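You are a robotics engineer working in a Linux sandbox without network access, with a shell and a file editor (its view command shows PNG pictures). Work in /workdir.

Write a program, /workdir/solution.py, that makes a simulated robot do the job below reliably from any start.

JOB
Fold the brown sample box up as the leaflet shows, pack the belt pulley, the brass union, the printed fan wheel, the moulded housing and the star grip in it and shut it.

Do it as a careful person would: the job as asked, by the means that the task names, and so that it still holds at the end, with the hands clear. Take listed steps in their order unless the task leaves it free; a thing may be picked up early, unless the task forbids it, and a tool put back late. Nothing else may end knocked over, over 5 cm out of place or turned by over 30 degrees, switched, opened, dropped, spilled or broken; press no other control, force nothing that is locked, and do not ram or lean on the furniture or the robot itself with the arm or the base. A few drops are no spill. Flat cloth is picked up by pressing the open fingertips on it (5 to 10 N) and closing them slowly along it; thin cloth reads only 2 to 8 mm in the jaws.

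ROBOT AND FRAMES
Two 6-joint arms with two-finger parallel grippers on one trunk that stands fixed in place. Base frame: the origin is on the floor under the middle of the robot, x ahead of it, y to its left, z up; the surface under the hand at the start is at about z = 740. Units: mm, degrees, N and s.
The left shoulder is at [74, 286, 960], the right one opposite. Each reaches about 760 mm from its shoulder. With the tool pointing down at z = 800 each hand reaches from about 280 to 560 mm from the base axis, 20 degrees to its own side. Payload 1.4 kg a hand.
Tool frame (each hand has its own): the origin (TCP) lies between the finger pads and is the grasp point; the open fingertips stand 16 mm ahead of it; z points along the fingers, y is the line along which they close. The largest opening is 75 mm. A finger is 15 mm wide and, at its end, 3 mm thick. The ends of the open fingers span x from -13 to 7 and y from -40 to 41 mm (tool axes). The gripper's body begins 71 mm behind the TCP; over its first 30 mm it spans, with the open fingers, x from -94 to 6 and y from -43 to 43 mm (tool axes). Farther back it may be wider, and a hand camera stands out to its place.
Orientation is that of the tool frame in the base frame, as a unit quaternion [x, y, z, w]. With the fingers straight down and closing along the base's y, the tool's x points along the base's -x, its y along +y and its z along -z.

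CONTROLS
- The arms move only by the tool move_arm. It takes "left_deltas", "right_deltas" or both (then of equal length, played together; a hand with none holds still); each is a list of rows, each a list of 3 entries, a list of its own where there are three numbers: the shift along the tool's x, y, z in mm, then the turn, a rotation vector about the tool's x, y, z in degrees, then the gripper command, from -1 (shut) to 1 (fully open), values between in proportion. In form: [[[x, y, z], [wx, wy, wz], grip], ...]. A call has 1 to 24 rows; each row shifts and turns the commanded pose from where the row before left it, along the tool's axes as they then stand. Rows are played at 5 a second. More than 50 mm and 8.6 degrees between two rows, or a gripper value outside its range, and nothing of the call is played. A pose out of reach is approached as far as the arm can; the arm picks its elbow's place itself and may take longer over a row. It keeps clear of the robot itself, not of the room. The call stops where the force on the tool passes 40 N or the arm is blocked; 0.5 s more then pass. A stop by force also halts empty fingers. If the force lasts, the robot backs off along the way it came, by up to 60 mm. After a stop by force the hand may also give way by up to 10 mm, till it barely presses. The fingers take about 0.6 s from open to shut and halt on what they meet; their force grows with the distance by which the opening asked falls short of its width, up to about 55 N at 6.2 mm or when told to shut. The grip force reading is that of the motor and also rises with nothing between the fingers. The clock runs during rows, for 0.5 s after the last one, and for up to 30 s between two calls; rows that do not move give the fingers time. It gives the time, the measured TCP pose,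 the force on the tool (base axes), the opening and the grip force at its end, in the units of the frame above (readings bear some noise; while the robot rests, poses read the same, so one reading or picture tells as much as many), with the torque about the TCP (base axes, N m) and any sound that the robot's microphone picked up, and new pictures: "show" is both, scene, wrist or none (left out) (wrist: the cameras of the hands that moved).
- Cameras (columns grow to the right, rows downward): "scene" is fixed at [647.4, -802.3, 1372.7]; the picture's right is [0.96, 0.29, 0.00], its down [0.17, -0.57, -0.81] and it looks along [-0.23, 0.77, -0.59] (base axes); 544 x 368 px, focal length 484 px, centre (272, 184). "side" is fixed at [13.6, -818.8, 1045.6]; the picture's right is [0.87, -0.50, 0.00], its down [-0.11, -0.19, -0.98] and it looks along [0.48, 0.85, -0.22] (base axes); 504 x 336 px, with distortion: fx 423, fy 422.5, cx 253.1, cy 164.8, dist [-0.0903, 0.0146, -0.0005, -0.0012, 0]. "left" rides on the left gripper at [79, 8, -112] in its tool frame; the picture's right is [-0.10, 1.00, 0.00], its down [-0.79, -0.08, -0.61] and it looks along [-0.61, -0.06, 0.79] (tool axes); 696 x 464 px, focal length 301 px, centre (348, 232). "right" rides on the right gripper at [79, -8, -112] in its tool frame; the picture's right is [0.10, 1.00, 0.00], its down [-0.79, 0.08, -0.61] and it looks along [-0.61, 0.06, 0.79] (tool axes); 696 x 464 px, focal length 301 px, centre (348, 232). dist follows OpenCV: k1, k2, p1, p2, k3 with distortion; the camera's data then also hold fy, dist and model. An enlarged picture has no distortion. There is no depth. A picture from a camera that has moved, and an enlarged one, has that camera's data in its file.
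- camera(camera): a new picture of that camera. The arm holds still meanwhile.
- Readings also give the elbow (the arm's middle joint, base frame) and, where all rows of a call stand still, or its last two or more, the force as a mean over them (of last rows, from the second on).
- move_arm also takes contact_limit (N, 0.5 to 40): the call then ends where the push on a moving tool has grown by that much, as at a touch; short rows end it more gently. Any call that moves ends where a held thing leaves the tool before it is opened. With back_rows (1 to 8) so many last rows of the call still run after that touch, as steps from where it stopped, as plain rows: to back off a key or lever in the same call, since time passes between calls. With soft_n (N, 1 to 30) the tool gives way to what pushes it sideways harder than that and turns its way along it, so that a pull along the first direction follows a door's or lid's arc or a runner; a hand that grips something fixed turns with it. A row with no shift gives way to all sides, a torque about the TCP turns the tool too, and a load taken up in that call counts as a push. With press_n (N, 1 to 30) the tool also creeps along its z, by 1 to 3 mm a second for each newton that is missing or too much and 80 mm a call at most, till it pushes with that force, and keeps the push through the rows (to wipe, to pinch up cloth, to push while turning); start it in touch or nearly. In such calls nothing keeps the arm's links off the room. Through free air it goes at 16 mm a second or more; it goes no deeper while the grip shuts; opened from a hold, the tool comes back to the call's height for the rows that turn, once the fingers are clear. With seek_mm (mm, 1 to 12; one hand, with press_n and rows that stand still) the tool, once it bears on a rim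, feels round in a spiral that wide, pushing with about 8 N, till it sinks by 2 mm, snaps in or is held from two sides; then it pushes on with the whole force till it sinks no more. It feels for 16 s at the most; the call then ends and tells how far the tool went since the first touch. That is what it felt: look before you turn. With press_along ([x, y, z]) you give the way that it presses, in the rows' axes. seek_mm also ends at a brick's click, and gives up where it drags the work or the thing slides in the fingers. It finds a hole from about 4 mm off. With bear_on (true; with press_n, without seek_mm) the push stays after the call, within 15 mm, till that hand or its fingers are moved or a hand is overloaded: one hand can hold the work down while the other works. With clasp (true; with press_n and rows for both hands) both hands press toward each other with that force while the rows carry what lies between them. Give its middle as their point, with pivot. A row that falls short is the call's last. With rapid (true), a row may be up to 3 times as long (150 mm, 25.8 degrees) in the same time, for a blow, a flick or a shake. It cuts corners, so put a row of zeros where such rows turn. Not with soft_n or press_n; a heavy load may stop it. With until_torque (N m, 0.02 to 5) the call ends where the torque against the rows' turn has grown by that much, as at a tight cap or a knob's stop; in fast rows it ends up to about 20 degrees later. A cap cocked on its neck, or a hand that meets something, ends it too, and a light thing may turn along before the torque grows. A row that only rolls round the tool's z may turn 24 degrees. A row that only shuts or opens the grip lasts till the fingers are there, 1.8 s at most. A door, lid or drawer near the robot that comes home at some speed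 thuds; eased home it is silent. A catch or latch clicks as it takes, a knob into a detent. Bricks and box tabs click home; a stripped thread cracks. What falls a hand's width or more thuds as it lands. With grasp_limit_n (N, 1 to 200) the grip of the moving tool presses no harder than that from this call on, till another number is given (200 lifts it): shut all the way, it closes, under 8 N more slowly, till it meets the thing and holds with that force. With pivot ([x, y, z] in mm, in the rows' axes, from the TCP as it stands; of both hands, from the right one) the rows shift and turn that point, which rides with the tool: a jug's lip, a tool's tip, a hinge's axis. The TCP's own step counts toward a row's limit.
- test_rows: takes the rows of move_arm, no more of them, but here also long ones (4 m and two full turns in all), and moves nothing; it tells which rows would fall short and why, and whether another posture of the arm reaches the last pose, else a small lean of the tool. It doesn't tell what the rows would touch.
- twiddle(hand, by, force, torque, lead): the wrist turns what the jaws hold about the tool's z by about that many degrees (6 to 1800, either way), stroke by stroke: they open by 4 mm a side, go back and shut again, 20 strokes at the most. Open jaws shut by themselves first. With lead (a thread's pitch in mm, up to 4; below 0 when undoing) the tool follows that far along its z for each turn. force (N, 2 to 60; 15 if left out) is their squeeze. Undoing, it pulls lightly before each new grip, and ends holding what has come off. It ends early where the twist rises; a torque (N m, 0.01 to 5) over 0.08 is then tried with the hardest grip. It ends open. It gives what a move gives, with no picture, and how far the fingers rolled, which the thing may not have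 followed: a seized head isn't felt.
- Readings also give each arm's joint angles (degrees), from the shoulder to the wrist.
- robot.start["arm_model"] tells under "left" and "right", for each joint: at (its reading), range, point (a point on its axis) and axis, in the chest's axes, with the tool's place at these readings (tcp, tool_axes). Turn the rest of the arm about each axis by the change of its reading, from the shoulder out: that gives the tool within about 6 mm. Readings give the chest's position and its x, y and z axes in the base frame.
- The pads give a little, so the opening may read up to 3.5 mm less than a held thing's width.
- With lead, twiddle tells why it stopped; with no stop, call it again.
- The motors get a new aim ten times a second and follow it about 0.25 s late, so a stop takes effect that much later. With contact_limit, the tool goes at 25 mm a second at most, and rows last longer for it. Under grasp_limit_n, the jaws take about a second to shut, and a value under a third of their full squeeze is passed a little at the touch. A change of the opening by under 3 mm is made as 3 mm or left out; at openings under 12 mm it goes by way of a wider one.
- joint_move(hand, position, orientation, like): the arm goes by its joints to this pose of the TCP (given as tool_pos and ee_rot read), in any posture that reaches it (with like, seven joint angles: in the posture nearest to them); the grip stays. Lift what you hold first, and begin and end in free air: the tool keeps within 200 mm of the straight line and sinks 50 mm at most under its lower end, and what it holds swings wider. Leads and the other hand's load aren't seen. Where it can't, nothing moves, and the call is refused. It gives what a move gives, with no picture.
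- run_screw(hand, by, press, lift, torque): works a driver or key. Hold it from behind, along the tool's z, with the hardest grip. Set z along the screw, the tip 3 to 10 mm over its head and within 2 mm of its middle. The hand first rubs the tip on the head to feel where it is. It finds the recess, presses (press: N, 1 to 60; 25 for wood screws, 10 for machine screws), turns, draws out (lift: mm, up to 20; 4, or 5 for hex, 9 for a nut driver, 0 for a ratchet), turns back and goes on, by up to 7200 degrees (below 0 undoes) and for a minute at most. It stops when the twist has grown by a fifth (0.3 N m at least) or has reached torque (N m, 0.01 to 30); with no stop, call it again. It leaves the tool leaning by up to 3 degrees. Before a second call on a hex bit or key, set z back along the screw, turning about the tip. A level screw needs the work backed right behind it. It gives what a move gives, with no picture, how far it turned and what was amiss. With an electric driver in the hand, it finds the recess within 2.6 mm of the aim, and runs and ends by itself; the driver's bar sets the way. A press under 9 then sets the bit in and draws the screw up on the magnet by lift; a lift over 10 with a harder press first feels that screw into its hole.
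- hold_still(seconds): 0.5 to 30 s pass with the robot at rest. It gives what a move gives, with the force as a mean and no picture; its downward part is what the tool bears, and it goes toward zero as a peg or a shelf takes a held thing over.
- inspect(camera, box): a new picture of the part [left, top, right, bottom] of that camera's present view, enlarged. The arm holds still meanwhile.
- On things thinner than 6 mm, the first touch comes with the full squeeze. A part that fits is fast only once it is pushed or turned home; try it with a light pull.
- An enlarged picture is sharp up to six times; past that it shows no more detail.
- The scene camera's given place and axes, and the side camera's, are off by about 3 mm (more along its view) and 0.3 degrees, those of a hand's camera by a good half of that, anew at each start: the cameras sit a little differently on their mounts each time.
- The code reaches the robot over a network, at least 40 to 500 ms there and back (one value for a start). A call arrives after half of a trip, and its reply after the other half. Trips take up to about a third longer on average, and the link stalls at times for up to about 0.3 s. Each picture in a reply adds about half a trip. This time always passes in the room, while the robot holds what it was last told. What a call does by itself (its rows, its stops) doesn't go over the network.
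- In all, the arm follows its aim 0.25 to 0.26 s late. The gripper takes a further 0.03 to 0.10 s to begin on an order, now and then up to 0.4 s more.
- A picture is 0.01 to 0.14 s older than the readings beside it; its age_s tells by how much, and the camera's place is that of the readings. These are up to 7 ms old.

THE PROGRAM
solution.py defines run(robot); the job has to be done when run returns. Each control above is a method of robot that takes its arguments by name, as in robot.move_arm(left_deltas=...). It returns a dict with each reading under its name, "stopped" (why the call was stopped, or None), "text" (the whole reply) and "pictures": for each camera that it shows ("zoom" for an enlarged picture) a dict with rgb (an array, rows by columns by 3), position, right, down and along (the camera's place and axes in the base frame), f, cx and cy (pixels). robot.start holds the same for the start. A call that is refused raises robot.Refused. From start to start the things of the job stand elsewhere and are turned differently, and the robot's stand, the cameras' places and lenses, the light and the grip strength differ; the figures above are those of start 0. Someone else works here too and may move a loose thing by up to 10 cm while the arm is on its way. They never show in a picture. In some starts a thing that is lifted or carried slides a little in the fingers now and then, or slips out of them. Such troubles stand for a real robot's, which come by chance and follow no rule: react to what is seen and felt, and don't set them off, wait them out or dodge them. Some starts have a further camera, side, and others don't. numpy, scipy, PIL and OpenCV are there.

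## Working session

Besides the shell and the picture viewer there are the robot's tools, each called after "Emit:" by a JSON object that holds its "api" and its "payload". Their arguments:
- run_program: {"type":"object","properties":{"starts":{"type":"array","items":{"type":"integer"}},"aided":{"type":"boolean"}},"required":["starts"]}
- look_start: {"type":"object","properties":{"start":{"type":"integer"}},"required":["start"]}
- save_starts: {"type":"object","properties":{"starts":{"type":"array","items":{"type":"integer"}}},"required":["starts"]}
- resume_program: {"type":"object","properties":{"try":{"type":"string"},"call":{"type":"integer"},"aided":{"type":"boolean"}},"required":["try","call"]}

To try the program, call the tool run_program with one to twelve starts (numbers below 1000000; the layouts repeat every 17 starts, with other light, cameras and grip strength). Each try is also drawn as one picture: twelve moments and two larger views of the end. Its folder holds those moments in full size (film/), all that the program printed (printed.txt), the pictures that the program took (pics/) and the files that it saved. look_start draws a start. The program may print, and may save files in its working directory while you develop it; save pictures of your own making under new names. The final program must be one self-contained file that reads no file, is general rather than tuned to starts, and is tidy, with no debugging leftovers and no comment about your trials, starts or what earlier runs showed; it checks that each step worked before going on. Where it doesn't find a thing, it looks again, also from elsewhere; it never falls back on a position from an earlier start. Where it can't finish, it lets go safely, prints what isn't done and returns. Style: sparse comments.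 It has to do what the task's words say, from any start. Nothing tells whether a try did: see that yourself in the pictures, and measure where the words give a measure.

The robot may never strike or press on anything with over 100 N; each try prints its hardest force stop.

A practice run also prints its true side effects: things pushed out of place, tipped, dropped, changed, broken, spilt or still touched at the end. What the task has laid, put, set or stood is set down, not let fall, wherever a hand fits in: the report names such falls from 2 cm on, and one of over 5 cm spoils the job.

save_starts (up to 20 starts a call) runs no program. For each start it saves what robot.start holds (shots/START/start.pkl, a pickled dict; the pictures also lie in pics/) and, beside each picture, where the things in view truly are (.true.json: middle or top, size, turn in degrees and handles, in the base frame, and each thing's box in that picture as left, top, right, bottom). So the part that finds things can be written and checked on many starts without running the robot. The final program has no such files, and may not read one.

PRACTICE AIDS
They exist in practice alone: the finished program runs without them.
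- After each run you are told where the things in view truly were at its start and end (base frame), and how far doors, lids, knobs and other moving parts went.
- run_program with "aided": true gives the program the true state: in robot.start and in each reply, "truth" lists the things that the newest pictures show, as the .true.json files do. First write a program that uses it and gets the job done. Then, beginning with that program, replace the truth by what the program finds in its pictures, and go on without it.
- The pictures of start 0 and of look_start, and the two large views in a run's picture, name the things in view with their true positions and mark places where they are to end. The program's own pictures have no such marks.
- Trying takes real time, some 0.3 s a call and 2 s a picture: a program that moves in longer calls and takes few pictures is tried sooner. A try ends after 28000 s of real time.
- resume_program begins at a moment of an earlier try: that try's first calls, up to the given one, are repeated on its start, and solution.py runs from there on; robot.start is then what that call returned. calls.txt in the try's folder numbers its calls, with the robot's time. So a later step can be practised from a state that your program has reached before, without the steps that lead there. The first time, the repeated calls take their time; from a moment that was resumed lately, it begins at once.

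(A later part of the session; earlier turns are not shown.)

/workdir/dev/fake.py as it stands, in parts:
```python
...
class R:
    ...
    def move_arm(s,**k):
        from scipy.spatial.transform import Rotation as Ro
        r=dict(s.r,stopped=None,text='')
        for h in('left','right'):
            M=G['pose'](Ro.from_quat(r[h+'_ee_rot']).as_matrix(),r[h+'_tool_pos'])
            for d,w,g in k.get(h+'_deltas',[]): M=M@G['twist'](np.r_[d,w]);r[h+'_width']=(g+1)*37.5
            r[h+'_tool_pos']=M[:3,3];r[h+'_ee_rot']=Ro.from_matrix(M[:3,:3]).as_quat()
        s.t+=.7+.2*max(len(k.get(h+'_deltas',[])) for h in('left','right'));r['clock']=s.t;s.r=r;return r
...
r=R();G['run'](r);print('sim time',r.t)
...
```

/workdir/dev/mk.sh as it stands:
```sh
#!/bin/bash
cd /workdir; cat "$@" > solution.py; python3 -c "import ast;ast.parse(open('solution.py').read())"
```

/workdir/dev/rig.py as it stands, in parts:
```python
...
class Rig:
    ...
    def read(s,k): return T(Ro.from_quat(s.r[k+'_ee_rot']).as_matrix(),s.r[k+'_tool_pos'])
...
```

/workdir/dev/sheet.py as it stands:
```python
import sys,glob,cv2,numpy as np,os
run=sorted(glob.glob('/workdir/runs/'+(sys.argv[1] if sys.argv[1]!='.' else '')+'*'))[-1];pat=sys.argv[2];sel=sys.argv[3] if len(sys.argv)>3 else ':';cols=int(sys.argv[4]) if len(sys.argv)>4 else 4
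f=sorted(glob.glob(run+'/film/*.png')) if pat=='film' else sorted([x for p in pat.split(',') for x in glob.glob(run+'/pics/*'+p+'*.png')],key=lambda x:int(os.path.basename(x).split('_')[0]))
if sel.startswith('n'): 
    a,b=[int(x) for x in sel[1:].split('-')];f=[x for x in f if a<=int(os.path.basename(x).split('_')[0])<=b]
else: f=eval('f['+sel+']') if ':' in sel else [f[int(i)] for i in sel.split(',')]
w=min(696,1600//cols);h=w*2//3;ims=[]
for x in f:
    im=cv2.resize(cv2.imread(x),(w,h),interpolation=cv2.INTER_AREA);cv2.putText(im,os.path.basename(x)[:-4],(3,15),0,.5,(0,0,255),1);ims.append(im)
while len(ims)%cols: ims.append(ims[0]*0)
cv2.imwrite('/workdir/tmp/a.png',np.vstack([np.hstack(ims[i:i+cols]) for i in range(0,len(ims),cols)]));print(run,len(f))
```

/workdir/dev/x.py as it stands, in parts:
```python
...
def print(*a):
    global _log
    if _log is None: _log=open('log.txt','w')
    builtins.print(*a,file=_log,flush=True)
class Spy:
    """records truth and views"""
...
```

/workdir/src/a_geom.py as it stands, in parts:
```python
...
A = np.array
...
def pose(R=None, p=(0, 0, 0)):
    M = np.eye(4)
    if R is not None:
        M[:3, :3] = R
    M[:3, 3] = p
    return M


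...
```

```bash
cd /workdir; for n in 4 13 8 7; do echo == $n; cat runs/017_start$n/log.txt | sed "s/'right //g; s/'//g; s/  */ /g" | cut -c1-150; done
```

```text
== 4
9 down [ 51. -117. 5.7] [ 121.9 -117.5 1.7] F [ -0.4 -2.1 -17.8] w 74.5 B [415. -12.] 3 (0, 741.0) {back ear: 0.0, side: 0.0}
10 shut [ 53.9 -117. 4.4] [ 124.9 -117.4 1.7] F [ 0.1 0.3 -16.4] w 63.1 B [417. -13.] 4 (0, 742.0) {back ear: 0.2, side: -0.0}
11 up 8 [ 54.9 -116.4 4.1] [ 125.7 -116.8 9.9] F [ -1.8 -0. -14.9] w 60.3 B [417. -12.] 4 (0, 742.0) {back ear: 8.7}
12 up 16 [ 55.4 -116.3 3.4] [ 125. -116.7 17.1] F [ -2.7 -0.7 -15.3] w 59.9 B [417. -12.] 4 (0, 742.0) {back ear: 16.1}
13 up 24 [ 49.7 -115.1 0.4] [ 117.7 -115.4 20.7] F [ -5.4 -1.4 -12.2] w 38.5 B [418. -12.] 4 (0, 742.0) {back ear: 4.3}
14 up 32 [ 42.9 -115.8 -3.5] [ 111.2 -116.3 16. ] F [ -1.2 -1.2 -10.8] w 12.6 B [422. -13.] 4 (0, 742.0) {back ear: 4.3}
16 off [ 84.5 -118.4 37.5] F [-6.3 -3.4 1.9] w 74.6 B [414. -13.] 3 (0, 741.0) {back ear: 4.7, side: 0.0}
18 down [ 49.3 -115.4 4.2] [ 120.3 -115.1 5.7] F [ -1. 0.4 -16.2] w 74.6 B [414. -13.] 3 (0, 742.0) {back ear: 4.7, side: -0.1}
19 shut [ 47.3 -116.5 4.3] [ 118.3 -116.4 5.2] F [ -0.3 -0.6 -16. ] w 69.4 B [414. -13.] 3 (0, 742.0) {back ear: 4.8, side: -0.1}
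20 up 12.7 [ 48.5 -116.3 4. ] [ 119. -116.4 12.6] F [ -1.4 -1.5 -14.9] w 65.8 B [414. -13.] 3 (0, 742.0) {back ear: 12.9}
21 up 20.7 [ 48.5 -116.3 1.3] [ 117.5 -116.8 18. ] F [ -3.6 -2.3 -13.4] w 43.8 B [413. -12.] 3 (0, 742.0) {back ear: 5.1}
22 up 28.7 [ 40.4 -117.1 -4.8] [ 107.9 -117.8 17.2] F [ 1. -0.3 -12.6] w 11.8 B [418. -13.] 3 (0, 742.0) {back ear: 5.1}
23 up 36.7 [ 38.4 -116.4 -10.1] [ 103.5 -117. 18.4] F [ -2.3 -1.6 -11. ] w 0.0 B [421. -13.] 4 (0, 742.0) {back ear: 5.1}
24 up 44.7 [ 38.9 -115.1 -11.2] [ 102.3 -115.3 20.8] F [-3.6 -3.1 -9.1] w 0.0 B [421. -13.] 4 (0, 742.0) {back ear: 5.1}
26 off [ 80.9 -119.2 43.2] F [ 0.4 -0.2 1.2] w 75.0 B [411. -14.] 2 (0, 741.0) {back ear: 5.1, side: -0.0}
28 down [ 48.3 -116.5 4.3] [ 119.2 -116.1 6.2] F [ -2.7 -1.5 -16.7] w 75.0 B [411. -14.] 2 (0, 742.0) {back ear: 5.1, side: -0.1}
29 shut [ 44.3 -116.8 4.2] [ 115.3 -116.5 5.1] F [ 0.7 -0.7 -16.4] w 64.4 B [412. -14.] 2 (0, 742.0) {back ear: 5.2, side: -0.1}
30 up 13.1 [ 44.6 -117.2 4. ] [ 115.1 -117.1 12.3] F [ -0.6 -0.6 -15.4] w 64.0 B [412. -14.] 2 (0, 742.0) {back ear: 12.6}
31 up 21.1 [ 46.3 -117.6 3.3] [ 115.4 -117.7 19.5] F [ -1.8 -2.5 -15.7] w 60.8 B [411. -14.] 2 (0, 742.0) {back ear: 20.1}
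32 up 29.1 [ 46.8 -116.3 2.5] [ 113.6 -116.4 26.6] F [ -3.2 -1.2 -14.1] w 57.1 B [411. -14.] 1 (0, 742.0) {back ear: 26.5}
33 up 37.10000000000001 [ 44.2 -115.9 -1.6] [ 108.2 -116.1 29.2] F [ -1.5 -0.7 -12.4] w 39.1 B [409. -13.] 1 (0, 742.0) {back ear: 11.0}
34 up 45.10000000000001 [ 36.5 -116.6 -10.6] [ 97.8 -116.8 25.3] F [-4.5 -2.7 -6.7] w 6.6 B [412. -14.] 2 (0, 742.0) {back ear: 11.0}
35 up 53.10000000000001 [ 34.8 -115.5 -16. ] [ 92.6 -115.7 25.2] F [-2. -1.3 -8.5] w 0.0 B [413. -15.] 3 (0, 742.0) {back ear: 11.0}
36 up 61.100000000000016 [ 35.3 -114.5 -16.7] [ 91.6 -114.5 26.5] F [-3. -2.1 -7.9] w 0.0 B [413. -15.] 3 (0, 742.0) {back ear: 11.0}
38 off [ 78.3 -116.2 51.2] F [1.6 1.2 0. ] w 75.0 B [406. -15.] 1 (0, 742.0) {back ear: 11.0, side: -0.0}
39 later [ 78.3 -116.2 51.2] F [1.6 1.2 0. ] w 75.0 B [406. -15.] 1 (0, 742.0) {back ear: 11.0, side: -0.0}
41 pre [ 96.4 -143.9 4.1] F [ 3.3 1.3 -3.8] w 23.4 B [407. -15.] 1 (0, 741.0) {side: 0.0, back ear: 7.6, left side: -0.0}
42 under [ 98.6 -139.6 4.4] F [-5.9 5.6 -1.8] w 23.5 B [407. -15.] 1 (0, 741.0) {side: 0.0, back ear: 7.6, left side: -0.0}
44 slid [ 6.3 -129.8 9.7] F [-4.2 1.8 2. ] w 23.7 B [384. -7.] -10 (4, 747.0) {side: 1.9, back ear: 13.3, left side: 3.6}
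45 deep [ 5.4 -126.8 6.1] F [-2.8 4.8 1.6] w 23.8 B [383. -7.] -10 (3, 747.0) {side: 1.9, back ear: 13.7, left side: 3.5}
46 pinch [ 9.1 -113.1 19.5] F [ 2.5 0.7 -7. ] w 2.2 B [381. -6.] -11 (0, 741.0) {side: 40.4, back ear: 10.6, left side: -0.0}
48 top 45 [ 8.4 -113.4 20.2] F [-1.3 2.4 -5.9] w 2.2 B [381. -6.] -11 (0, 741.0) {side: 44.0, back ear: 11.1, left side: -0.0}
 hand 45.19495199762613 T [0.34, 0.04, 0.03]
49 free [ 4.8 -105.8 23.8] F [-0.9 1.1 -2.8] w 49.8 B [381. -6.] -11 (0, 741.0) {side: 21.2, back ear: 11.3, left side: -0.0}
51 top 60 [ -6.6 -105.4 16.9] F [-2.3 0. -1.3] w 3.4 B [375. -7.] -14 (0, 741.0) {side: 59.9, back ear: 14.1, left side: -0.0}
 hand 60.292865100216005 T [0.4, 0.43, -0.34]
52 free [ -1.3 -103. 23.3] F [ 1.5 -0.6 -3.2] w 49.8 B [379. -9.] -11 (0, 741.0) {side: 28.8, back ear: 9.9, left side: -0.0}
54 top 90 [ -9.9 -100.9 13.8] F [ 0.7 2.3 -2. ] w 4.1 B [373. -11.] -15 (0, 742.0) {side: 91.3, back ear: 18.7, left side: -0.0}
 hand 91.17156003415343 T [0.29, 0.5, -0.53]
56 free [ -1.9 -99.4 20.1] F [ 0.2 -0.1 -0. ] w 50.1 B [382. -15.] -9 (0, 741.0) {side: 47.8, back ear: 13.1, left side: -0.0}
58 top 105 [ 1.6 -95.3 13.6] F [-2.5 1.9 -0.9] w 2.5 B [383. -14.] -8 (0, 742.0) {side: 105.5, back ear: 6.4, left side: -0.0}
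 hand 104.9185636474061 T [0.19, 0.62, -1.16]
59 free [ -2.9 -98.5 20.8] F [ 0.1 -0.1 1.1] w 50.1 B [388. -15.] -4 (0, 741.0) {side: 55.6, back ear: 9.4, left side: -0.0}
61 top 120 [ -6.4 -89.5 17.4] F [-4.4 -0.1 -3.8] w 2.2 B [388. -16.] -5 (1, 742.0) {side: 116.9, back ear: 8.7, left side: -0.1}
 hand 116.32036937378896 T [0.2, 0.56, -1.17]
62 free [ -4.1 -94. 20.9] F [-0.9 0. 0.5] w 50.4 B [392. -16.] -3 (0, 741.0) {side: 63.5, back ear: 9.2, left side: -0.0}
LIMIT 63 right [ 40. 91.3 13.8 106.2 124.1 47.3] -21.06790353319252
64 top 135 [ -4.7 -87.1 22.3] F [ 1.8 2.1 -4. ] w 2.2 B [391. -16.] -3 (1, 742.0) {side: 116.7, back ear: 8.4, left side: -0.1}
 hand 115.21948393418438 T [0.16, 0.48, -0.92]
66 free [ 12.3 -87.2 26.6] F [-2.3 -1.4 1.2] w 50.4 B [401. -18.] 2 (0, 742.0) {side: 73.7, back ear: 9.2, left side: 0.1}
67 out [ 15. -131.7 73.3] F [-1.3 0.3 0.9] w 50.3 B [401. -17.] 2 (0, 741.0) {side: 65.8, back ear: 9.2, left side: 0.0}
68 wait [ 15. -131.7 73.3] F [-1.3 0.3 0.9] w 50.3 B [401. -17.] 2 (0, 741.0) {side: 65.8, back ear: 9.2, left side: 0.0}
69 wait [ 15. -131.7 73.3] F [-1.3 0.3 0.9] w 50.3 B [401. -17.] 2 (0, 741.0) {side: 65.8, back ear: 9.2, left side: 0.0}
== 13
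9 down [ 49.1 -116.7 6. ] [ 120. -118. 1.7] F [ 6.7 1.9 -17.5] w 74.5 B [404. -59.] 1 (0, 741.0) {back ear: 0.0, side: 0.0}
10 shut [ 55.1 -117.6 4.6] [ 126. -118.6 1.8] F [ -0.3 -0.6 -15.7] w 60.2 B [406. -59.] 2 (0, 742.0) {back ear: 0.1, side: -0.0}
11 up 8 [ 55.2 -116.5 4. ] [ 126. -117.2 9.7] F [ -2.3 -0. -14.4] w 60.2 B [406. -59.] 2 (0, 742.0) {back ear: 8.0}
12 up 16 [ 56.3 -116.2 3.3] [ 126. -116.9 17.2] F [ 0.1 1.3 -13.2] w 56.7 B [405. -59.] 2 (0, 742.0) {back ear: 14.8}
13 up 24 [ 53. -114.9 0.7] [ 121. -115.4 21.3] F [ -4.1 -0.4 -11.8] w 41.6 B [404. -58.] 1 (0, 742.0) {back ear: 4.0}
14 up 32 [ 40.1 -115.4 -8.1] [ 106.6 -115.6 16.9] F [ 3.7 1.9 -10.5] w 0.0 B [409. -60.] 3 (0, 742.0) {back ear: 4.0}
15 up 40 [ 41.8 -115.3 -11.1] [ 105.4 -115.7 20.5] F [-2.1 -0.4 -8.3] w 0.0 B [409. -60.] 3 (0, 742.0) {back ear: 4.0}
16 up 48 [ 42.3 -114.6 -13.6] [ 103.4 -115.4 22.5] F [-2.9 -1. -7.4] w 0.0 B [409. -60.] 3 (0, 742.0) {back ear: 4.0}
18 off [ 84.6 -117.5 47.1] F [0.5 0.7 1.9] w 74.9 B [398. -58.] 0 (0, 742.0) {back ear: 4.8, side: -0.0}
20 down [ 50.5 -115.3 3.9] [ 121.5 -115. 5.3] F [ 0.8 1.2 -18. ] w 74.9 B [398. -58.] 0 (0, 742.0) {back ear: 4.8, side: -0.1}
21 shut [ 44.4 -115.7 4. ] [ 115.4 -115.7 3.5] F [ -0.6 -0.8 -16.2] w 61.2 B [399. -58.] 0 (0, 742.0) {back ear: 4.8, side: -0.1}
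22 up 12.8 [ 46.1 -115.5 3.4] [ 116.6 -115.7 11.5] F [ -1.2 -0.7 -15.9] w 57.7 B [399. -58.] 0 (0, 742.0) {back ear: 12.7}
23 up 20.8 [ 46.5 -115.3 3. ] [ 115.7 -115.6 18.7] F [ -0.1 -1.3 -14.5] w 57.4 B [399. -58.] 0 (0, 742.0) {back ear: 19.8}
24 up 28.8 [ 47.9 -114.9 2. ] [ 114.9 -115.2 25.6] F [ -0.9 -1.2 -14.4] w 54.2 B [398. -58.] 0 (0, 742.0) {back ear: 26.1}
25 up 36.8 [ 49.5 -115.4 0.8] [ 113.4 -116.2 31.7] F [ 1.7 -1.2 -13.9] w 48.6 B [397. -57.] 0 (0, 742.0) {back ear: 29.2}
26 up 44.8 [ 49.9 -114.1 0.8] [ 110. -114.8 38.7] F [ -2.2 -1.1 -12.5] w 46.2 B [397. -57.] -1 (0, 742.0) {back ear: 35.8}
27 up 52.8 [ 50.3 -113.1 0.1] [ 105.7 -113.9 44.4] F [ -3.1 -1.1 -10.1] w 46.2 B [397. -57.] -1 (0, 742.0) {back ear: 42.3}
28 up 60.8 [ 49.6 -112.8 -1.1] [ 100.3 -113.3 48.6] F [ -2.7 -1.1 -13.9] w 46.2 B [397. -57.] -1 (0, 742.0) {back ear: 48.2}
30 off [ 78.5 -116. 53.8] F [-0.5 0. 1.2] w 74.9 B [396. -57.] -1 (0, 741.0) {back ear: 20.3, side: 0.0}
31 later [ 78.5 -116. 53.8] F [-0.5 0. 1.2] w 74.9 B [396. -57.] -1 (0, 741.0) {back ear: 20.3, side: 0.0}
33 pre [ 95.5 -143. 3.4] F [ 0.5 0.4 -3.5] w 23.4 B [396. -57.] -1 (0, 741.0) {side: -0.0, back ear: 9.9, left side: -0.0}
34 under [ 98.1 -137. 3.4] F [ 5.7 1.3 -2.1] w 23.4 B [396. -57.] -1 (0, 741.0) {side: -0.0, back ear: 9.9, left side: -0.0}
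36 slid [ 11.1 -125.1 8.7] F [-4. 0.1 1.4] w 23.8 B [375. -49.] -11 (3, 747.0) {side: 1.9, back ear: 15.7, left side: 3.4}
37 deep [ 7.6 -118.8 8.2] F [-4.3 3.2 2.1] w 23.8 B [373. -47.] -12 (5, 749.0) {side: 1.8, back ear: 15.4, left side: 4.7}
38 pinch [ 10.1 -107.7 15.7] F [ 2. -1.6 -3.8] w 2.4 B [371. -47.] -12 (0, 741.0) {side: 39.4, back ear: 11.2, left side: -0.0}
40 top 45 [ 8.3 -107.2 16.4] F [-2.9 -1.2 -3.2] w 2.4 B [370. -47.] -13 (0, 741.0) {side: 43.8, back ear: 11.4, left side: -0.0}
 hand 45.10598741623904 T [0.32, 0.01, -0.12]
41 free [ 4.3 -103.2 23.2] F [-0.8 -0.5 -2.8] w 49.7 B [370. -47.] -13 (0, 741.0) {side: 20.8, back ear: 11.1, left side: -0.0}
43 top 60 [ -3.7 -102.2 17.2] F [-2.4 -0. -1.6] w 3.1 B [366. -48.] -15 (0, 741.0) {side: 59.5, back ear: 14.3, left side: -0.0}
 hand 60.17367436236132 T [0.4, 0.38, -0.24]
44 free [ 1.2 -101.4 22.8] F [ 1.2 -1.3 -1.7] w 49.3 B [369. -50.] -13 (0, 741.0) {side: 28.3, back ear: 9.9, left side: -0.0}
46 top 90 [ -3.4 -96.2 16. ] F [ 0. 1.1 -2.1] w 3.8 B [364. -51.] -15 (0, 741.0) {side: 90.4, back ear: 18.0, left side: -0.0}
 hand 90.58593411976278 T [0.27, 0.17, -0.43]
48 free [ 1.7 -100.4 19.8] F [-0.1 0.4 0.3] w 50.4 B [373. -56.] -10 (0, 741.0) {side: 46.2, back ear: 11.9, left side: -0.0}
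50 top 105 [ -0.1 -91.1 18.8] F [-0.5 1.5 -3.6] w 2.8 B [372. -56.] -10 (0, 742.0) {side: 105.4, back ear: 9.6, left side: -0.1}
 hand 104.79521753761746 T [0.24, 0.35, -1.15]
51 free [ -0.5 -94.2 20.9] F [-0.6 -0.7 1.2] w 49.7 B [378. -57.] -6 (0, 741.0) {side: 54.9, back ear: 10.2, left side: -0.0}
53 top 120 [ -4.1 -85.9 18.4] F [ 1.5 2.5 -3.8] w 2.4 B [377. -57.] -6 (1, 742.0) {side: 115.3, back ear: 9.6, left side: -0.1}
 hand 114.7352687774396 T [0.18, 0.34, -0.99]
54 free [ -2. -93.1 22.2] F [-0.1 -0.4 1.1] w 50.4 B [382. -57.] -4 (0, 741.0) {side: 60.6, back ear: 10.2, left side: -0.0}
LIMIT 55 right [ 38. 76.8 43.5 90.3 124.7 46.2] 17.288009065731273
56 top 135 [ -3.8 -83.4 23.1] F [-0.1 0.1 -5. ] w 2.1 B [383. -58.] -3 (1, 742.0) {side: 115.2, back ear: 9.5, left side: -0.1}
 hand 113.76183203222314 T [0.16, 0.41, -0.7]
58 free [ -5.2 -99.5 23.9] F [ 0.5 -0.7 0.1] w 50.0 B [385. -58.] -2 (0, 741.0) {side: 63.6, back ear: 10.2, left side: -0.0}
59 out [ -3. -159.8 63.5] F [ 2.9 -1.6 -0.8] w 50.0 B [385. -58.] -2 (0, 742.0) {side: 63.6, back ear: 10.2, left side: -0.0}
60 wait [ -3. -159.8 63.5] F [ 2.9 -1.6 -0.8] w 50.0 B [385. -58.] -2 (0, 742.0) {side: 63.6, back ear: 10.2, left side: -0.0}
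61 wait [ -3. -159.8 63.5] F [ 2.9 -1.6 -0.8] w 50.0 B [385. -58.] -2 (0, 742.0) {side: 63.6, back ear: 10.2, left side: -0.0}
== 8
9 down [ 49.7 -115.7 3.8] [ 120.6 -115.6 0. ] F [ 0.7 -0.9 -16.5] w 74.5 B [392. -5.] -7 (0, 741.0) {back ear: 0.0, side: 0.0}
10 shut [ 54. -115.8 2.9] [ 124.9 -115.4 0.1] F [ 0.7 -1.6 -15.7] w 63.3 B [394. -6.] -7 (0, 742.0) {back ear: 0.2, side: -0.0}
11 up 8 [ 53.8 -115.3 2.5] [ 124.6 -114.9 7.9] F [ -1.3 -1.4 -14.3] w 63.0 B [394. -6.] -7 (0, 742.0) {back ear: 8.4}
12 up 16 [ 53.8 -114.9 2.4] [ 123.6 -114.7 15.3] F [ -2.8 -2.2 -14.2] w 62.6 B [394. -6.] -7 (0, 742.0) {back ear: 15.9}
13 up 24 [ 50.7 -113.8 0.1] [ 118.8 -113.9 20.5] F [ -5. -4.6 -12. ] w 47.9 B [394. -5.] -7 (0, 742.0) {back ear: 3.7}
14 up 32 [ 44.2 -114.8 -5. ] [ 110.3 -115.2 20.8] F [ 1.3 1.4 -11. ] w 24.5 B [397. -7.] -7 (0, 742.0) {back ear: 3.7}
15 up 40 [ 40.6 -116.6 -9.3] [ 106. -117.1 18.2] F [ 1.1 0.7 -9.8] w 5.6 B [400. -8.] -6 (0, 742.0) {back ear: 3.7}
17 off [ 84.5 -116.3 41.3] F [1.5 0.3 1.5] w 74.9 B [391. -7.] -8 (0, 741.0) {back ear: 4.0, side: 0.0}
19 down [ 49.5 -115.4 2.5] [ 120.5 -115.3 3.3] F [ 0.9 1.1 -16.2] w 74.9 B [391. -7.] -8 (0, 742.0) {back ear: 4.0, side: -0.1}
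20 shut [ 47.1 -116. 2.3] [ 118.1 -115.9 2.4] F [ 1.9 -0.4 -15.6] w 67.2 B [391. -7.] -8 (0, 742.0) {back ear: 3.8, side: -0.1}
21 up 12.0 [ 47.9 -116.6 2.6] [ 118.5 -116.7 10.2] F [ -3.4 -2.9 -14.2] w 66.8 B [391. -7.] -8 (0, 742.0) {back ear: 11.9}
22 up 20.0 [ 47.2 -115.8 2.5] [ 116.5 -115.9 17.8] F [ -1.4 -0.8 -15.7] w 66.5 B [391. -7.] -8 (0, 742.0) {back ear: 20.2}
23 up 28.0 [ 42.8 -115.8 -0.7] [ 110.3 -116. 21.1] F [ -1.1 -0.1 -11.2] w 45.1 B [393. -7.] -8 (0, 742.0) {back ear: 5.2}
24 up 36.0 [ 37.4 -116.6 -6.7] [ 102.8 -117. 21. ] F [-1.1 -1.1 -9.1] w 18.5 B [397. -9.] -7 (0, 742.0) {back ear: 5.2}
25 up 44.0 [ 33.5 -117.8 -13.2] [ 96.2 -118. 19.9] F [-1.5 -2.8 -8.8] w 0.0 B [399. -11.] -6 (0, 742.0) {back ear: 5.2}
26 up 52.0 [ 34.2 -116.8 -15.6] [ 94. -116.9 22.5] F [-2.2 -1.2 -7.3] w 0.0 B [399. -11.] -6 (0, 742.0) {back ear: 5.2}
28 off [ 82.5 -117. 50.8] F [ 0.3 -1.4 0.9] w 74.9 B [391. -9.] -8 (0, 742.0) {back ear: 5.2, side: -0.0}
30 down [ 49.4 -115. 2.5] [ 120.4 -114.7 4.3] F [ -0.6 -0.5 -15.5] w 74.9 B [391. -9.] -8 (0, 742.0) {back ear: 5.2, side: -0.1}
31 shut [ 47.2 -115.3 2.5] [ 118.2 -115.2 3.8] F [ 1.1 -0.1 -15.3] w 69.6 B [392. -9.] -8 (0, 742.0) {back ear: 5.2, side: -0.0}
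32 up 13.2 [ 42.8 -116.3 1.3] [ 113.4 -116.7 9.2] F [ -4. -4.8 -13.3] w 46.5 B [393. -9.] -8 (0, 742.0) {back ear: 6.2}
33 up 21.2 [ 36.5 -117.2 -1.7] [ 106.1 -117.7 12.3] F [ -1.6 -5.1 -11.9] w 21.7 B [398. -11.] -7 (0, 742.0) {back ear: 6.2}
34 up 29.2 [ 32.4 -117.6 -7.4] [ 100.4 -117.8 13.3] F [ 0.6 -1.4 -12.6] w 0.7 B [402. -13.] -7 (0, 742.0) {back ear: 6.2}
35 up 37.2 [ 33.6 -117.3 -10.1] [ 99. -117.4 17.4] F [ 0.3 -2. -10.1] w 0.7 B [402. -13.] -7 (0, 742.0) {back ear: 6.2}
36 up 45.2 [ 34.4 -116. -13.4] [ 96.4 -116.2 21.1] F [-2.5 -1. -7.9] w 0.3 B [402. -13.] -7 (0, 742.0) {back ear: 6.2}
37 up 53.2 [ 34.4 -116.1 -16.7] [ 92.4 -116.6 24.3] F [-3.5 -2.3 -6.9] w 0.3 B [401. -13.] -7 (0, 742.0) {back ear: 6.2}
38 up 61.2 [ 33. -118.9 -19.1] [ 86.6 -118.4 27.4] F [-2.2 -2.2 -8.7] w 0.3 B [397. -15.] -7 (0, 742.0) {back ear: 6.2}
39 up 69.2 [ 33.1 -119. -20.7] [ 83.9 -117.9 28.9] F [-3.1 -2.4 -6.8] w 0.3 B [396. -16.] -7 (0, 741.0) {back ear: 6.2}
41 off [ 76.6 -116.5 56.7] F [0.1 1.2 3. ] w 74.9 B [394. -14.] -8 (0, 742.0) {back ear: 6.2, side: 0.0}
42 later [ 76.6 -116.5 56.7] F [0.1 1.2 3. ] w 74.9 B [394. -14.] -8 (0, 742.0) {back ear: 6.2, side: 0.0}
 look 43 left 4 [0. 0. 0.]
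44 pre [ 96.8 -142.8 4.6] F [ 1.8 0.4 -3.9] w 23.8 B [393. -13.] -9 (0, 742.0) {side: -0.0, back ear: -0.0, left side: -0.0}
45 under [ 96.5 -141.5 4.5] F [-0.9 7.6 -5.5] w 23.8 B [393. -12.] -9 (0, 742.0) {side: -0.1, back ear: -0.0, left side: -0.0}
47 slid [ -5.8 -125. 6.2] F [-2.2 -0.4 1. ] w 24.1 B [391. -10.] -10 (0, 742.0) {side: -0.0, back ear: 4.1, left side: -0.0}
48 deep [ -8.4 -109.4 10.9] F [-0.7 -0.1 0.3] w 24.1 B [391. -10.] -10 (0, 742.0) {side: -0.0, back ear: 4.1, left side: -0.0}
49 pinch [ -5.4 -111. 5. ] F [ 0.6 -0. -3.8] w 0.0 B [391. -10.] -10 (0, 741.0) {side: -0.0, back ear: 4.1, left side: -0.0}
51 out [ -5.4 -150.8 50.8] F [ 0.1 -0.5 0.6] w 0.0 B [390. -10.] -9 (0, 742.0) {side: -0.0, back ear: 4.1, left side: -0.0}
52 wait [ -5.4 -150.8 50.8] F [ 0.1 -0.5 0.6] w 0.0 B [390. -10.] -9 (0, 742.0) {side: -0.0, back ear: 4.1, left side: -0.0}
53 wait [ -5.4 -150.8 50.8] F [ 0.1 -0.5 0.6] w 0.0 B [390. -10.] -9 (0, 742.0) {side: -0.0, back ear: 4.1, left side: -0.0}
== 7
9 down [ 50.5 -117.6 3.4] [ 121.4 -116.8 0.5] F [ 5.9 1.5 -16.7] w 74.2 B [347. -33.] -20 (0, 741.0) {back ear: 0.0, side: 0.0}
10 shut [ 52.3 -117.2 3.3] [ 123.3 -116.5 0.6] F [ 3. -0. -17.2] w 67.7 B [349. -34.] -19 (0, 741.0) {back ear: 0.1, side: -0.0}
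11 up 8 [ 53.3 -117.6 3. ] [ 124.1 -117. 8.2] F [ -2.8 -3.6 -14.1] w 67.3 B [349. -34.] -19 (0, 742.0) {back ear: 8.3}
12 up 16 [ 51.6 -115.8 1.9] [ 121.4 -115.4 14.9] F [ -2.5 -2.2 -11.9] w 53.8 B [349. -34.] -20 (0, 742.0) {back ear: 1.8}
13 up 24 [ 46.3 -117.1 -1.7] [ 114.8 -117.3 17. ] F [ 2.8 1.5 -11.6] w 31.4 B [352. -36.] -19 (0, 742.0) {back ear: 1.8}
14 up 32 [ 40.4 -117. -8.7] [ 106.9 -117.4 16.2] F [ 0.4 1.4 -7.3] w 0.0 B [356. -39.] -18 (0, 742.0) {back ear: 1.8}
15 up 40 [ 41.8 -116.9 -11.8] [ 105.5 -117.5 19.6] F [-3.7 -6.2 -2.3] w 0.0 B [356. -39.] -18 (0, 742.0) {back ear: 1.8}
16 up 48 [ 37.3 -119.7 -14.4] [ 97.9 -120. 22.5] F [-2.7 -2.5 -4.6] w 0.0 B [352. -41.] -19 (0, 742.0) {back ear: 1.8}
17 up 56 [ 35.8 -121.7 -17.5] [ 92.6 -122.1 25.2] F [-1.3 -2.4 -7. ] w 0.0 B [349. -41.] -19 (0, 742.0) {back ear: 1.8}
18 up 64 [ 34.9 -122.5 -18.5] [ 89.7 -122.1 26.6] F [-2.5 -0.7 -5.4] w 0.0 B [348. -41.] -19 (0, 742.0) {back ear: 1.8}
20 off [ 79.9 -117.3 54.9] F [-1.3 -2.8 2.4] w 74.6 B [344. -36.] -21 (0, 742.0) {back ear: 1.8, side: -0.0}
22 down [ 49.6 -117.3 2.7] [ 120.6 -117.1 1.7] F [ 2.6 2.5 -16.7] w 74.6 B [344. -36.] -21 (0, 742.0) {back ear: 1.8, side: -0.1}
23 shut [ 46.7 -117.6 3.1] [ 117.6 -117.4 1.2] F [ -0. -0.8 -16.6] w 67.0 B [345. -36.] -21 (0, 742.0) {back ear: 2.0, side: -0.0}
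24 up 9.8 [ 47.2 -117.7 3. ] [ 117.9 -117.7 8.7] F [ -0.4 -1.5 -15. ] w 66.7 B [345. -36.] -21 (0, 742.0) {back ear: 10.0}
25 up 17.8 [ 47.6 -117.3 2.6] [ 117.3 -117.3 16. ] F [ -0.2 -0.9 -14.3] w 63.4 B [344. -35.] -21 (0, 742.0) {back ear: 17.4}
26 up 25.8 [ 46.6 -116.3 0.7] [ 114.5 -116.3 21.3] F [ -0.2 -2.3 -15.5] w 52.5 B [343. -35.] -21 (0, 742.0) {back ear: 5.7}
27 up 33.8 [ 40.8 -116.5 -4.9] [ 106.7 -116.6 21.7] F [ 0.5 2.6 -9.5] w 26.1 B [347. -37.] -20 (0, 742.0) {back ear: 5.7}
28 up 41.8 [ 33.9 -119.5 -11.9] [ 97.7 -119.6 19.4] F [-1. 2. -7.3] w 0.0 B [348. -40.] -20 (0, 742.0) {back ear: 5.7}
29 up 49.8 [ 34.2 -120.5 -15. ] [ 94.6 -120.8 22.3] F [-1.6 -3.3 -5.1] w 0.0 B [347. -40.] -20 (0, 742.0) {back ear: 5.7}
30 up 57.8 [ 33.6 -121.7 -18.3] [ 89.5 -121.5 25.6] F [-1.1 2. -7.7] w 0.0 B [345. -41.] -20 (0, 742.0) {back ear: 5.7}
31 up 65.8 [ 32.9 -122.9 -21.1] [ 84.3 -122.3 28. ] F [-2.4 -1. -6. ] w 0.0 B [343. -41.] -20 (0, 742.0) {back ear: 5.7}
32 up 73.8 [ 30.9 -127.1 -24.1] [ 76.7 -125.3 30.2] F [-1.7 -0.1 -6. ] w 0.0 B [342. -41.] -20 (0, 742.0) {back ear: 5.7}
33 up 81.8 [ 31.3 -127.1 -24.4] [ 76.3 -125.6 30.5] F [-0. -1.1 -7.5] w 0.0 B [342. -41.] -20 (0, 742.0) {back ear: 5.7}
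35 off [ 74.2 -117.8 60.5] F [-0.2 0.9 1.3] w 74.6 B [342. -39.] -21 (0, 741.0) {back ear: 5.7, side: -0.0}
37 down [ 49. -117.4 3.3] [ 120. -116.9 5.9] F [ -0.1 -0.7 -16.4] w 74.6 B [342. -39.] -21 (0, 742.0) {back ear: 5.7, side: -0.0}
38 shut [ 46.3 -117.8 3. ] [ 117.2 -117.3 4.6] F [ 0.2 -0.9 -16.6] w 67.3 B [343. -40.] -21 (0, 742.0) {back ear: 5.9, side: -0.0}
39 up 13.7 [ 46.6 -117.7 3. ] [ 117.1 -117.4 11.8] F [ -1.1 -1.5 -15.5] w 66.7 B [343. -40.] -21 (0, 742.0) {back ear: 13.7}
40 up 21.7 [ 47.3 -116.5 2.5] [ 116.2 -116.4 19.7] F [ -0. -1.9 -14.6] w 63.0 B [342. -39.] -21 (0, 741.0) {back ear: 21.6}
41 up 29.7 [ 45.2 -115.6 -0.3] [ 112. -116. 23.8] F [ -2. -4.1 -12. ] w 48.5 B [342. -39.] -21 (0, 742.0) {back ear: 6.6}
42 up 37.7 [ 41.1 -116.4 -5.6] [ 105.5 -117. 24.2] F [-1.6 -3.3 -9.4] w 24.8 B [345. -41.] -20 (0, 741.0) {back ear: 6.6}
43 up 45.7 [ 35.5 -121.5 -13.5] [ 97.6 -122.2 21. ] F [ 0.9 1.4 -6.1] w 0.0 B [345. -44.] -19 (0, 742.0) {back ear: 6.6}
44 up 53.7 [ 33. -121.4 -16.6] [ 91.4 -121.8 23.8] F [-1.8 -0.5 -5.1] w 0.0 B [343. -44.] -20 (0, 742.0) {back ear: 6.6}
45 up 61.7 [ 32.5 -123.1 -19.6] [ 86.3 -122.8 26.6] F [-1. -1.5 -6.3] w 0.0 B [341. -45.] -20 (0, 742.0) {back ear: 6.6}
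46 up 69.7 [ 31.2 -126.2 -22.5] [ 79.9 -124.7 29.1] F [-0.9 -0.9 -5.2] w 0.0 B [340. -45.] -20 (0, 742.0) {back ear: 6.6}
47 up 77.7 [ 33.2 -126. -24.9] [ 76. -124.7 31.7] F [-2.1 -0.3 -5.1] w 0.0 B [340. -45.] -20 (0, 742.0) {back ear: 6.6}
48 up 85.7 [ 35.6 -126.5 -27.2] [ 71.4 -124.1 34.1] F [-2.5 -1.1 -4.4] w 0.0 B [339. -44.] -20 (0, 741.0) {back ear: 6.6}
49 up 93.7 [ 35.3 -126.8 -27.1] [ 71.5 -124.4 33.9] F [-1.8 -0.3 -5.3] w 0.0 B [339. -44.] -20 (0, 741.0) {back ear: 6.6}
51 off [ 71.5 -121.5 61.5] F [-1.8 -0.6 4. ] w 74.9 B [339. -43.] -21 (0, 741.0) {back ear: 6.6, side: -0.0}
52 later [ 71.5 -121.5 61.5] F [-1.8 -0.6 4. ] w 74.9 B [339. -43.] -21 (0, 741.0) {back ear: 6.6, side: -0.0}
 look 53 left 2 [0. 0. 0.]
 look 53 right 51 [-0.3 1.2 1.7]
54 pre [ 95.8 -148.8 4.8] F [-1.4 3.9 -7.6] w 23.8 B [353. -50.] -19 (0, 742.0) {side: -0.1, back ear: 5.6, left side: -0.1}
55 under [ 96.8 -145.3 5.3] F [ 0.4 12.2 -9. ] w 24.1 B [353. -50.] -19 (0, 741.0) {side: 0.1, back ear: 5.5, left side: -0.1}
57 slid [ 14.9 -138.3 3.6] F [-2.5 6.9 -1.1] w 24.4 B [330. -18.] -33 (0, 741.0) {side: -0.0, back ear: 6.0, left side: -0.1}
58 deep [ 10.6 -133.4 3.8] F [-2.5 15.6 -5.4] w 24.8 B [330. -13.] -34 (0, 742.0) {side: 0.0, back ear: 5.2, left side: -0.1}
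59 pinch [ -6. -117.2 6. ] F [ 0.6 -0.6 -2. ] w 0.0 B [330. -9.] -35 (0, 741.0) {side: -0.0, back ear: 6.1, left side: -0.1}
61 out [ -1.9 -155.3 54.9] F [ 0.9 -0.9 1.7] w 0.0 B [330. -11.] -34 (0, 742.0) {side: -0.0, back ear: 6.1, left side: -0.0}
62 wait [ -1.9 -155.3 54.9] F [ 0.9 -0.9 1.7] w 0.0 B [330. -11.] -34 (0, 742.0) {side: -0.0, back ear: 6.1, left side: -0.0}
63 wait [ -1.9 -155.3 54.9] F [ 0.9 -0.9 1.7] w 0.0 B [330. -11.] -34 (0, 742.0) {side: -0.0, back ear: 6.1, left side: -0.0}
```

```bash
cd /workdir
cat > dev/r1.py <<'E'
def run(robot):
    s=Spy(robot)
    def turn(a,grip=-1,rest=1):
        n=int(np.ceil(abs(a)/6))
        return s.move_arm(right_deltas=[[[0,0,0],[a/n,0,0],grip]]*n+[[[0,0,0],[0,0,0],grip]]*rest,pivot=[0,0,36])
    def mom(r):
        M=pose(Rotation.from_quat(r['right_ee_rot']).as_matrix(),r['right_tool_pos']);return round(float((A(r['right_ft_torque'])+np.cross(-M[:3,2]*.036,r['right_ft_force']))@M[:3,0]),2)
    def free(tag,back=55):
        top=s.ang['right side'][0];turn(-back);s.move_arm(right_deltas=[[[0,0,0],[0,0,0],.4]]*3);print(tag,top,'->',s.ang['right side'][0],'t',s.t);s.move_arm(right_deltas=[[[0,0,0],[0,0,0],-1]]*3);turn(back)
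    turn(-8);free('now',58)
    s.hold_still(seconds=10);free('10s',58)
    s.hold_still(seconds=30);free('30s',52)
    s.hold_still(seconds=30);free('30s',48)
    out=[]
    for a in [-15]*6+[15]*6: r=turn(a,rest=2);out.append((s.ang['right side'][0],mom(r)))
    print(out);free('cycle',50)
    for i in range(4): turn(-70);turn(70)
    free('4 cycles',50)
    turn(12);r=turn(12,rest=2);print('limit',s.ang['right side'],mom(r),s.tilt);turn(-24);free('limit',50)
E
dev/mk.sh src/[a-d]*.py dev/x.py dev/r1.py; grep -n . runs/017_start13/calls.txt | sed -n 54,60p
```

```text
54:54 140.8 s move_arm
55:55 144.1 s move_arm
56:56 148.7 s move_arm
57:57 148.9 s inspect
58:58 151.9 s move_arm
59:59 154.3 s move_arm
60:60 165.0 s hold_still
```

Emit:
{"api": "resume_program", "payload": {"try": "017_start13", "call": 56, "aided": true}}

```text
start 13: the program ran to its end; ended at 337 s after 55 calls; force stops 0; side effects: return box right side is still touched; return box left side is still touched; picture: runs/018_start13/film.png
truly, at the start (base frame, mm): brown sample box middle [404.0, -59.0, 741.0], turned -89.0 degrees; belt pulley middle [320.0, 217.0, 748.0], turned -58.0 degrees; brown sample box inside top [406.0, -59.0, 743.0], turned -89.0 degrees; brass union middle [452.0, 261.0, 749.0], turned -21.0 degrees; printed fan wheel middle [285.0, -249.0, 749.0], turned -98.0 degrees; moulded housing middle [430.0, -262.0, 748.0], turned 105.0 degrees; star grip middle [356.0, -331.0, 749.0], turned -88.0 degrees; brown sample box right front ear middle [313.0, -175.0, 741.0], turned to -0.0 degrees (shut 90.0, open 0.0); brown sample box right side middle [407.0, -173.0, 741.0], turned to 0.0 degrees (shut 90.0, open 0.0); brown sample box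 left front ear middle [307.0, 53.0, 741.0], turned to -0.0 degrees (shut 90.0, open 0.0); brown sample box front wall middle [312.0, -61.0, 741.0], turned to -0.0 degrees (shut 90.0, open 0.0); brown sample box wall top middle [286.0, -62.0, 741.0], turned to -0.0 degrees (shut 90.0, open 0.0); brown sample box inner wall middle [261.0, -62.0, 741.0], turned to 0.0 degrees (shut 90.0, open 0.0); brown sample box right back ear middle [498.0, -170.0, 741.0], turned to 0.0 degrees (shut 90.0, open 0.0); brown sample box left side middle [401.0, 55.0, 741.0], turned to 0.0 degrees (shut 90.0, open 0.0); brown sample box back wall middle [496.0, -56.0, 741.0], turned to -0.0 degrees (shut 90.0, open 0.0)
truly, at the end (base frame, mm): brown sample box middle [394.0, -65.0, 741.0], turned -89.0 degrees; belt pulley middle [320.0, 217.0, 748.0], turned -58.0 degrees; brown sample box inside top [395.0, -65.0, 743.0], turned -89.0 degrees; brass union middle [452.0, 261.0, 749.0], turned -21.0 degrees; printed fan wheel middle [285.0, -249.0, 749.0], turned -98.0 degrees; moulded housing middle [432.0, -262.0, 748.0], turned 105.0 degrees; star grip middle [356.0, -331.0, 749.0], turned -88.0 degrees; brown sample box right side middle [396.0, -155.0, 764.0], turned to 92.4 degrees (shut 90.0, open 0.0); brown sample box left side middle [391.0, 49.0, 741.0], turned to -0.0 degrees (shut 90.0, open 0.0); brown sample box left back ear middle [482.0, 51.0, 742.0], turned to 0.6 degrees (shut 90.0, open 0.0); brown sample box right back ear middle [486.0, -149.0, 764.0], turned to 10.2 degrees (shut 90.0, open 0.0); brown sample box right front ear middle [302.0, -158.0, 764.0], turned to 0.0 degrees (shut 90.0, open 0.0); brown sample box left front ear middle [297.0, 47.0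, 742.0], turned to 1.0 degrees (shut 90.0, open 0.0); brown sample box back wall middle [485.0, -63.0, 741.0], turned to 0.0 degrees (shut 90.0, open 0.0); brown sample box front wall middle [302.0, -67.0, 742.0], turned to 0.8 degrees (shut 90.0, open 0.0); brown sample box wall top middle [276.0, -68.0, 742.0], turned to -0.0 degrees (shut 90.0, open 0.0)
truly, parts that move: brown sample box right front ear turns from 90 (shut) to 0 (open) degrees: -0 at the start, -0 to -0 on the way, 0 at the end; brown sample box right side turns from 90 (shut) to 0 (open) degrees: 0 at the start, -0.3 to 117.3 on the way, 92.4 at the end; brown sample box left front ear turns from 90 (shut) to 0 (open) degrees: -0 at the start, -0 to 1 on the way, 1 at the end; brown sample box front wall turns from 90 (shut) to 0 (open) degrees: -0 at the start, -0 to 0.9 on the way, 0.8 at the end; brown sample box wall top turns from 90 (shut) to 0 (open) degrees: -0 at the start, -0 to -0 on the way, -0 at the end; brown sample box inner wall turns from 90 (shut) to 0 (open) degrees: 0 at the start, 0 to 0 on the way, 0 at the end; brown sample box right back ear turns from 90 (shut) to 0 (open) degrees: 0 at the start, 0 to 48.2 on the way, 10.2 at the end; brown sample box left side turns from 90 (shut) to 0 (open) degrees: 0 at the start, -0.1 to 7.6 on the way, -0 at the end
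```

```bash
cd /workdir; dev/lg; python3 dev/sheet.py 017_start13 zoom : 3
```

```text
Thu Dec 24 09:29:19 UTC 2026
== runs/018_start13
now 109.0 -> 50.6 t 154.8
10s 108.0 -> 50.9 t 174.6
30s 107.9 -> 56.9 t 214.3
30s 108.3 -> 61.0 t 253.7
[(94.2, 0.08), (79.9, 0.06), (64.4, 0.1), (48.8, 0.1), (33.9, 0.16), (10.0, 1.91), (32.1, -0.14), (47.5, -0.08), (62.2, -0.15), (77.8, -0.11), (93.0, -0.23), (108.4, -0.26)]
cycle 108.4 -> 51.9 t 283.7
4 cycles 108.9 -> 59.6 t 319.0
limit (117.3, 50) -0.21 (1, 742.0)
limit 94.3 -> 51.2 t 332.7
/workdir/runs/017_start13 7
```

```bash
cd /workdir; python3 - <<'E'
s=open('dev/r1.py').read()
i=s.index('    def free');s=s[:i]+'''    def free(tag,back=32):
        top=s.ang['right side'][0];turn(-back);s.move_arm(right_deltas=[[[0,0,0],[0,0,0],.8]]*3);a=s.ang['right side'][0];s.hold_still(seconds=8);print(tag,top,'->',a,s.ang['right side'][0],'t',s.t);turn(-15,.8);s.move_arm(right_deltas=[[[0,0,0],[0,0,0],-1]]*3);turn(back+15)
    turn(-4);free('now')
    s.hold_still(seconds=30);free('30s')
    s.hold_still(seconds=30);s.hold_still(seconds=30);free('60s')
    for i in range(4): turn(-50);turn(50)
    free('4 cycles')
    turn(20,rest=5);print('limit',s.ang['right side'],s.tilt);turn(-20);free('limit')
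    out=[]
    for a in [-12]*5+[12]*5: r=turn(a,rest=3);out.append((s.ang['right side'][0],mom(r)))
    print(out)
    turn(-75);print(s.ang['right side']);s.move_arm(right_deltas=[[[0,0,0],[0,0,0],.8]]*3);print('from below',s.ang['right side'])
'''
open('dev/r1.py','w').write(s)
E
dev/mk.sh src/[a-d]*.py dev/x.py dev/r1.py
```

```text
(no output)
```

Emit:
{"api": "resume_program", "payload": {"try": "017_start13", "call": 56, "aided": true}}

```text
start 13: the program ran to its end; ended at 382 s after 56 calls; force stops 0; side effects: return box left side is still touched; sample housing is still touched; picture: runs/019_start13/film.png
truly, at the start (base frame, mm): brown sample box middle [404.0, -59.0, 741.0], turned -89.0 degrees; belt pulley middle [320.0, 217.0, 748.0], turned -58.0 degrees; brown sample box inside top [406.0, -59.0, 743.0], turned -89.0 degrees; brass union middle [452.0, 261.0, 749.0], turned -21.0 degrees; printed fan wheel middle [285.0, -249.0, 749.0], turned -98.0 degrees; moulded housing middle [430.0, -262.0, 748.0], turned 105.0 degrees; star grip middle [356.0, -331.0, 749.0], turned -88.0 degrees; brown sample box right front ear middle [313.0, -175.0, 741.0], turned to -0.0 degrees (shut 90.0, open 0.0); brown sample box right side middle [407.0, -173.0, 741.0], turned to 0.0 degrees (shut 90.0, open 0.0); brown sample box left front ear middle [307.0, 53.0, 741.0], turned to -0.0 degrees (shut 90.0, open 0.0); brown sample box front wall middle [312.0, -61.0, 741.0], turned to -0.0 degrees (shut 90.0, open 0.0); brown sample box wall top middle [286.0, -62.0, 741.0], turned to -0.0 degrees (shut 90.0, open 0.0); brown sample box inner wall middle [261.0, -62.0, 741.0], turned to 0.0 degrees (shut 90.0, open 0.0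); brown sample box right back ear middle [498.0, -170.0, 741.0], turned to 0.0 degrees (shut 90.0, open 0.0); brown sample box left side middle [401.0, 55.0, 741.0], turned to 0.0 degrees (shut 90.0, open 0.0); brown sample box back wall middle [496.0, -56.0, 741.0], turned to -0.0 degrees (shut 90.0, open 0.0)
truly, at the end (base frame, mm): brown sample box middle [395.0, -64.0, 741.0], turned -88.0 degrees; belt pulley middle [320.0, 217.0, 748.0], turned -58.0 degrees; brown sample box inside top [396.0, -64.0, 743.0], turned -88.0 degrees; brass union middle [452.0, 261.0, 749.0], turned -21.0 degrees; printed fan wheel middle [285.0, -249.0, 749.0], turned -98.0 degrees; moulded housing middle [433.0, -264.0, 748.0], turned 103.0 degrees; star grip middle [356.0, -331.0, 749.0], turned -88.0 degrees; brown sample box left side middle [390.0, 50.0, 741.0], turned to -0.0 degrees (shut 90.0, open 0.0); brown sample box right side middle [399.0, -173.0, 756.0], turned to 40.1 degrees (shut 90.0, open 0.0); brown sample box left back ear middle [481.0, 53.0, 742.0], turned to 0.3 degrees (shut 90.0, open 0.0); brown sample box right back ear middle [489.0, -167.0, 759.0], turned to 10.2 degrees (shut 90.0, open 0.0); brown sample box left front ear middle [296.0, 46.0, 742.0], turned to 0.9 degrees (shut 90.0, open 0.0); brown sample box right front ear middle [305.0, -177.0, 756.0], turned to 0.0 degrees (shut 90.0, open 0.0); brown sample box back wall middle [486.0, -61.0, 742.0], turned to 0.1 degrees (shut 90.0, open 0.0); brown sample box front wall middle [303.0, -68.0, 742.0], turned to 0.8 degrees (shut 90.0, open 0.0); brown sample box left lid wing middle [571.0, 46.0, 742.0], turned to 1.1 degrees (shut 90.0, open 0.0)
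truly, parts that move: brown sample box right front ear turns from 90 (shut) to 0 (open) degrees: -0 at the start, -0 to -0 on the way, 0 at the end; brown sample box right side turns from 90 (shut) to 0 (open) degrees: 0 at the start, 0 to 116.9 on the way, 40.1 at the end; brown sample box left front ear turns from 90 (shut) to 0 (open) degrees: -0 at the start, -0 to 0.9 on the way, 0.9 at the end; brown sample box front wall turns from 90 (shut) to 0 (open) degrees: -0 at the start, -0 to 0.9 on the way, 0.8 at the end; brown sample box wall top turns from 90 (shut) to 0 (open) degrees: -0 at the start, -0 to -0 on the way, -0 at the end; brown sample box inner wall turns from 90 (shut) to 0 (open) degrees: 0 at the start, 0 to 0 on the way, 0 at the end; brown sample box right back ear turns from 90 (shut) to 0 (open) degrees: 0 at the start, 0 to 10.2 on the way, 10.2 at the end; brown sample box left side turns from 90 (shut) to 0 (open) degrees: 0 at the start, -0.1 to 4.8 on the way, -0 at the end
```

```bash
cd /workdir; dev/lg
```

```text
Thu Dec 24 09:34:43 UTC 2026
== runs/019_start13
now 112.1 -> 63.6 63.6 t 162.4
30s 111.9 -> 64.5 64.5 t 211.5
60s 112.7 -> 65.3 65.3 t 291.3
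4 cycles 112.8 -> 65.4 65.4 t 331.7
limit (116.9, 37) (1, 742.0)
limit 98.0 -> 65.2 65.2 t 352.9
[(86.2, 0.11), (73.8, 0.07), (61.6, 0.14), (49.1, 0.1), (37.1, 0.1), (47.7, -0.05), (59.9, -0.06), (71.9, -0.1), (84.3, -0.19), (96.4, -0.25)]
(16.9, 55)
from below (40.1, 56)
```

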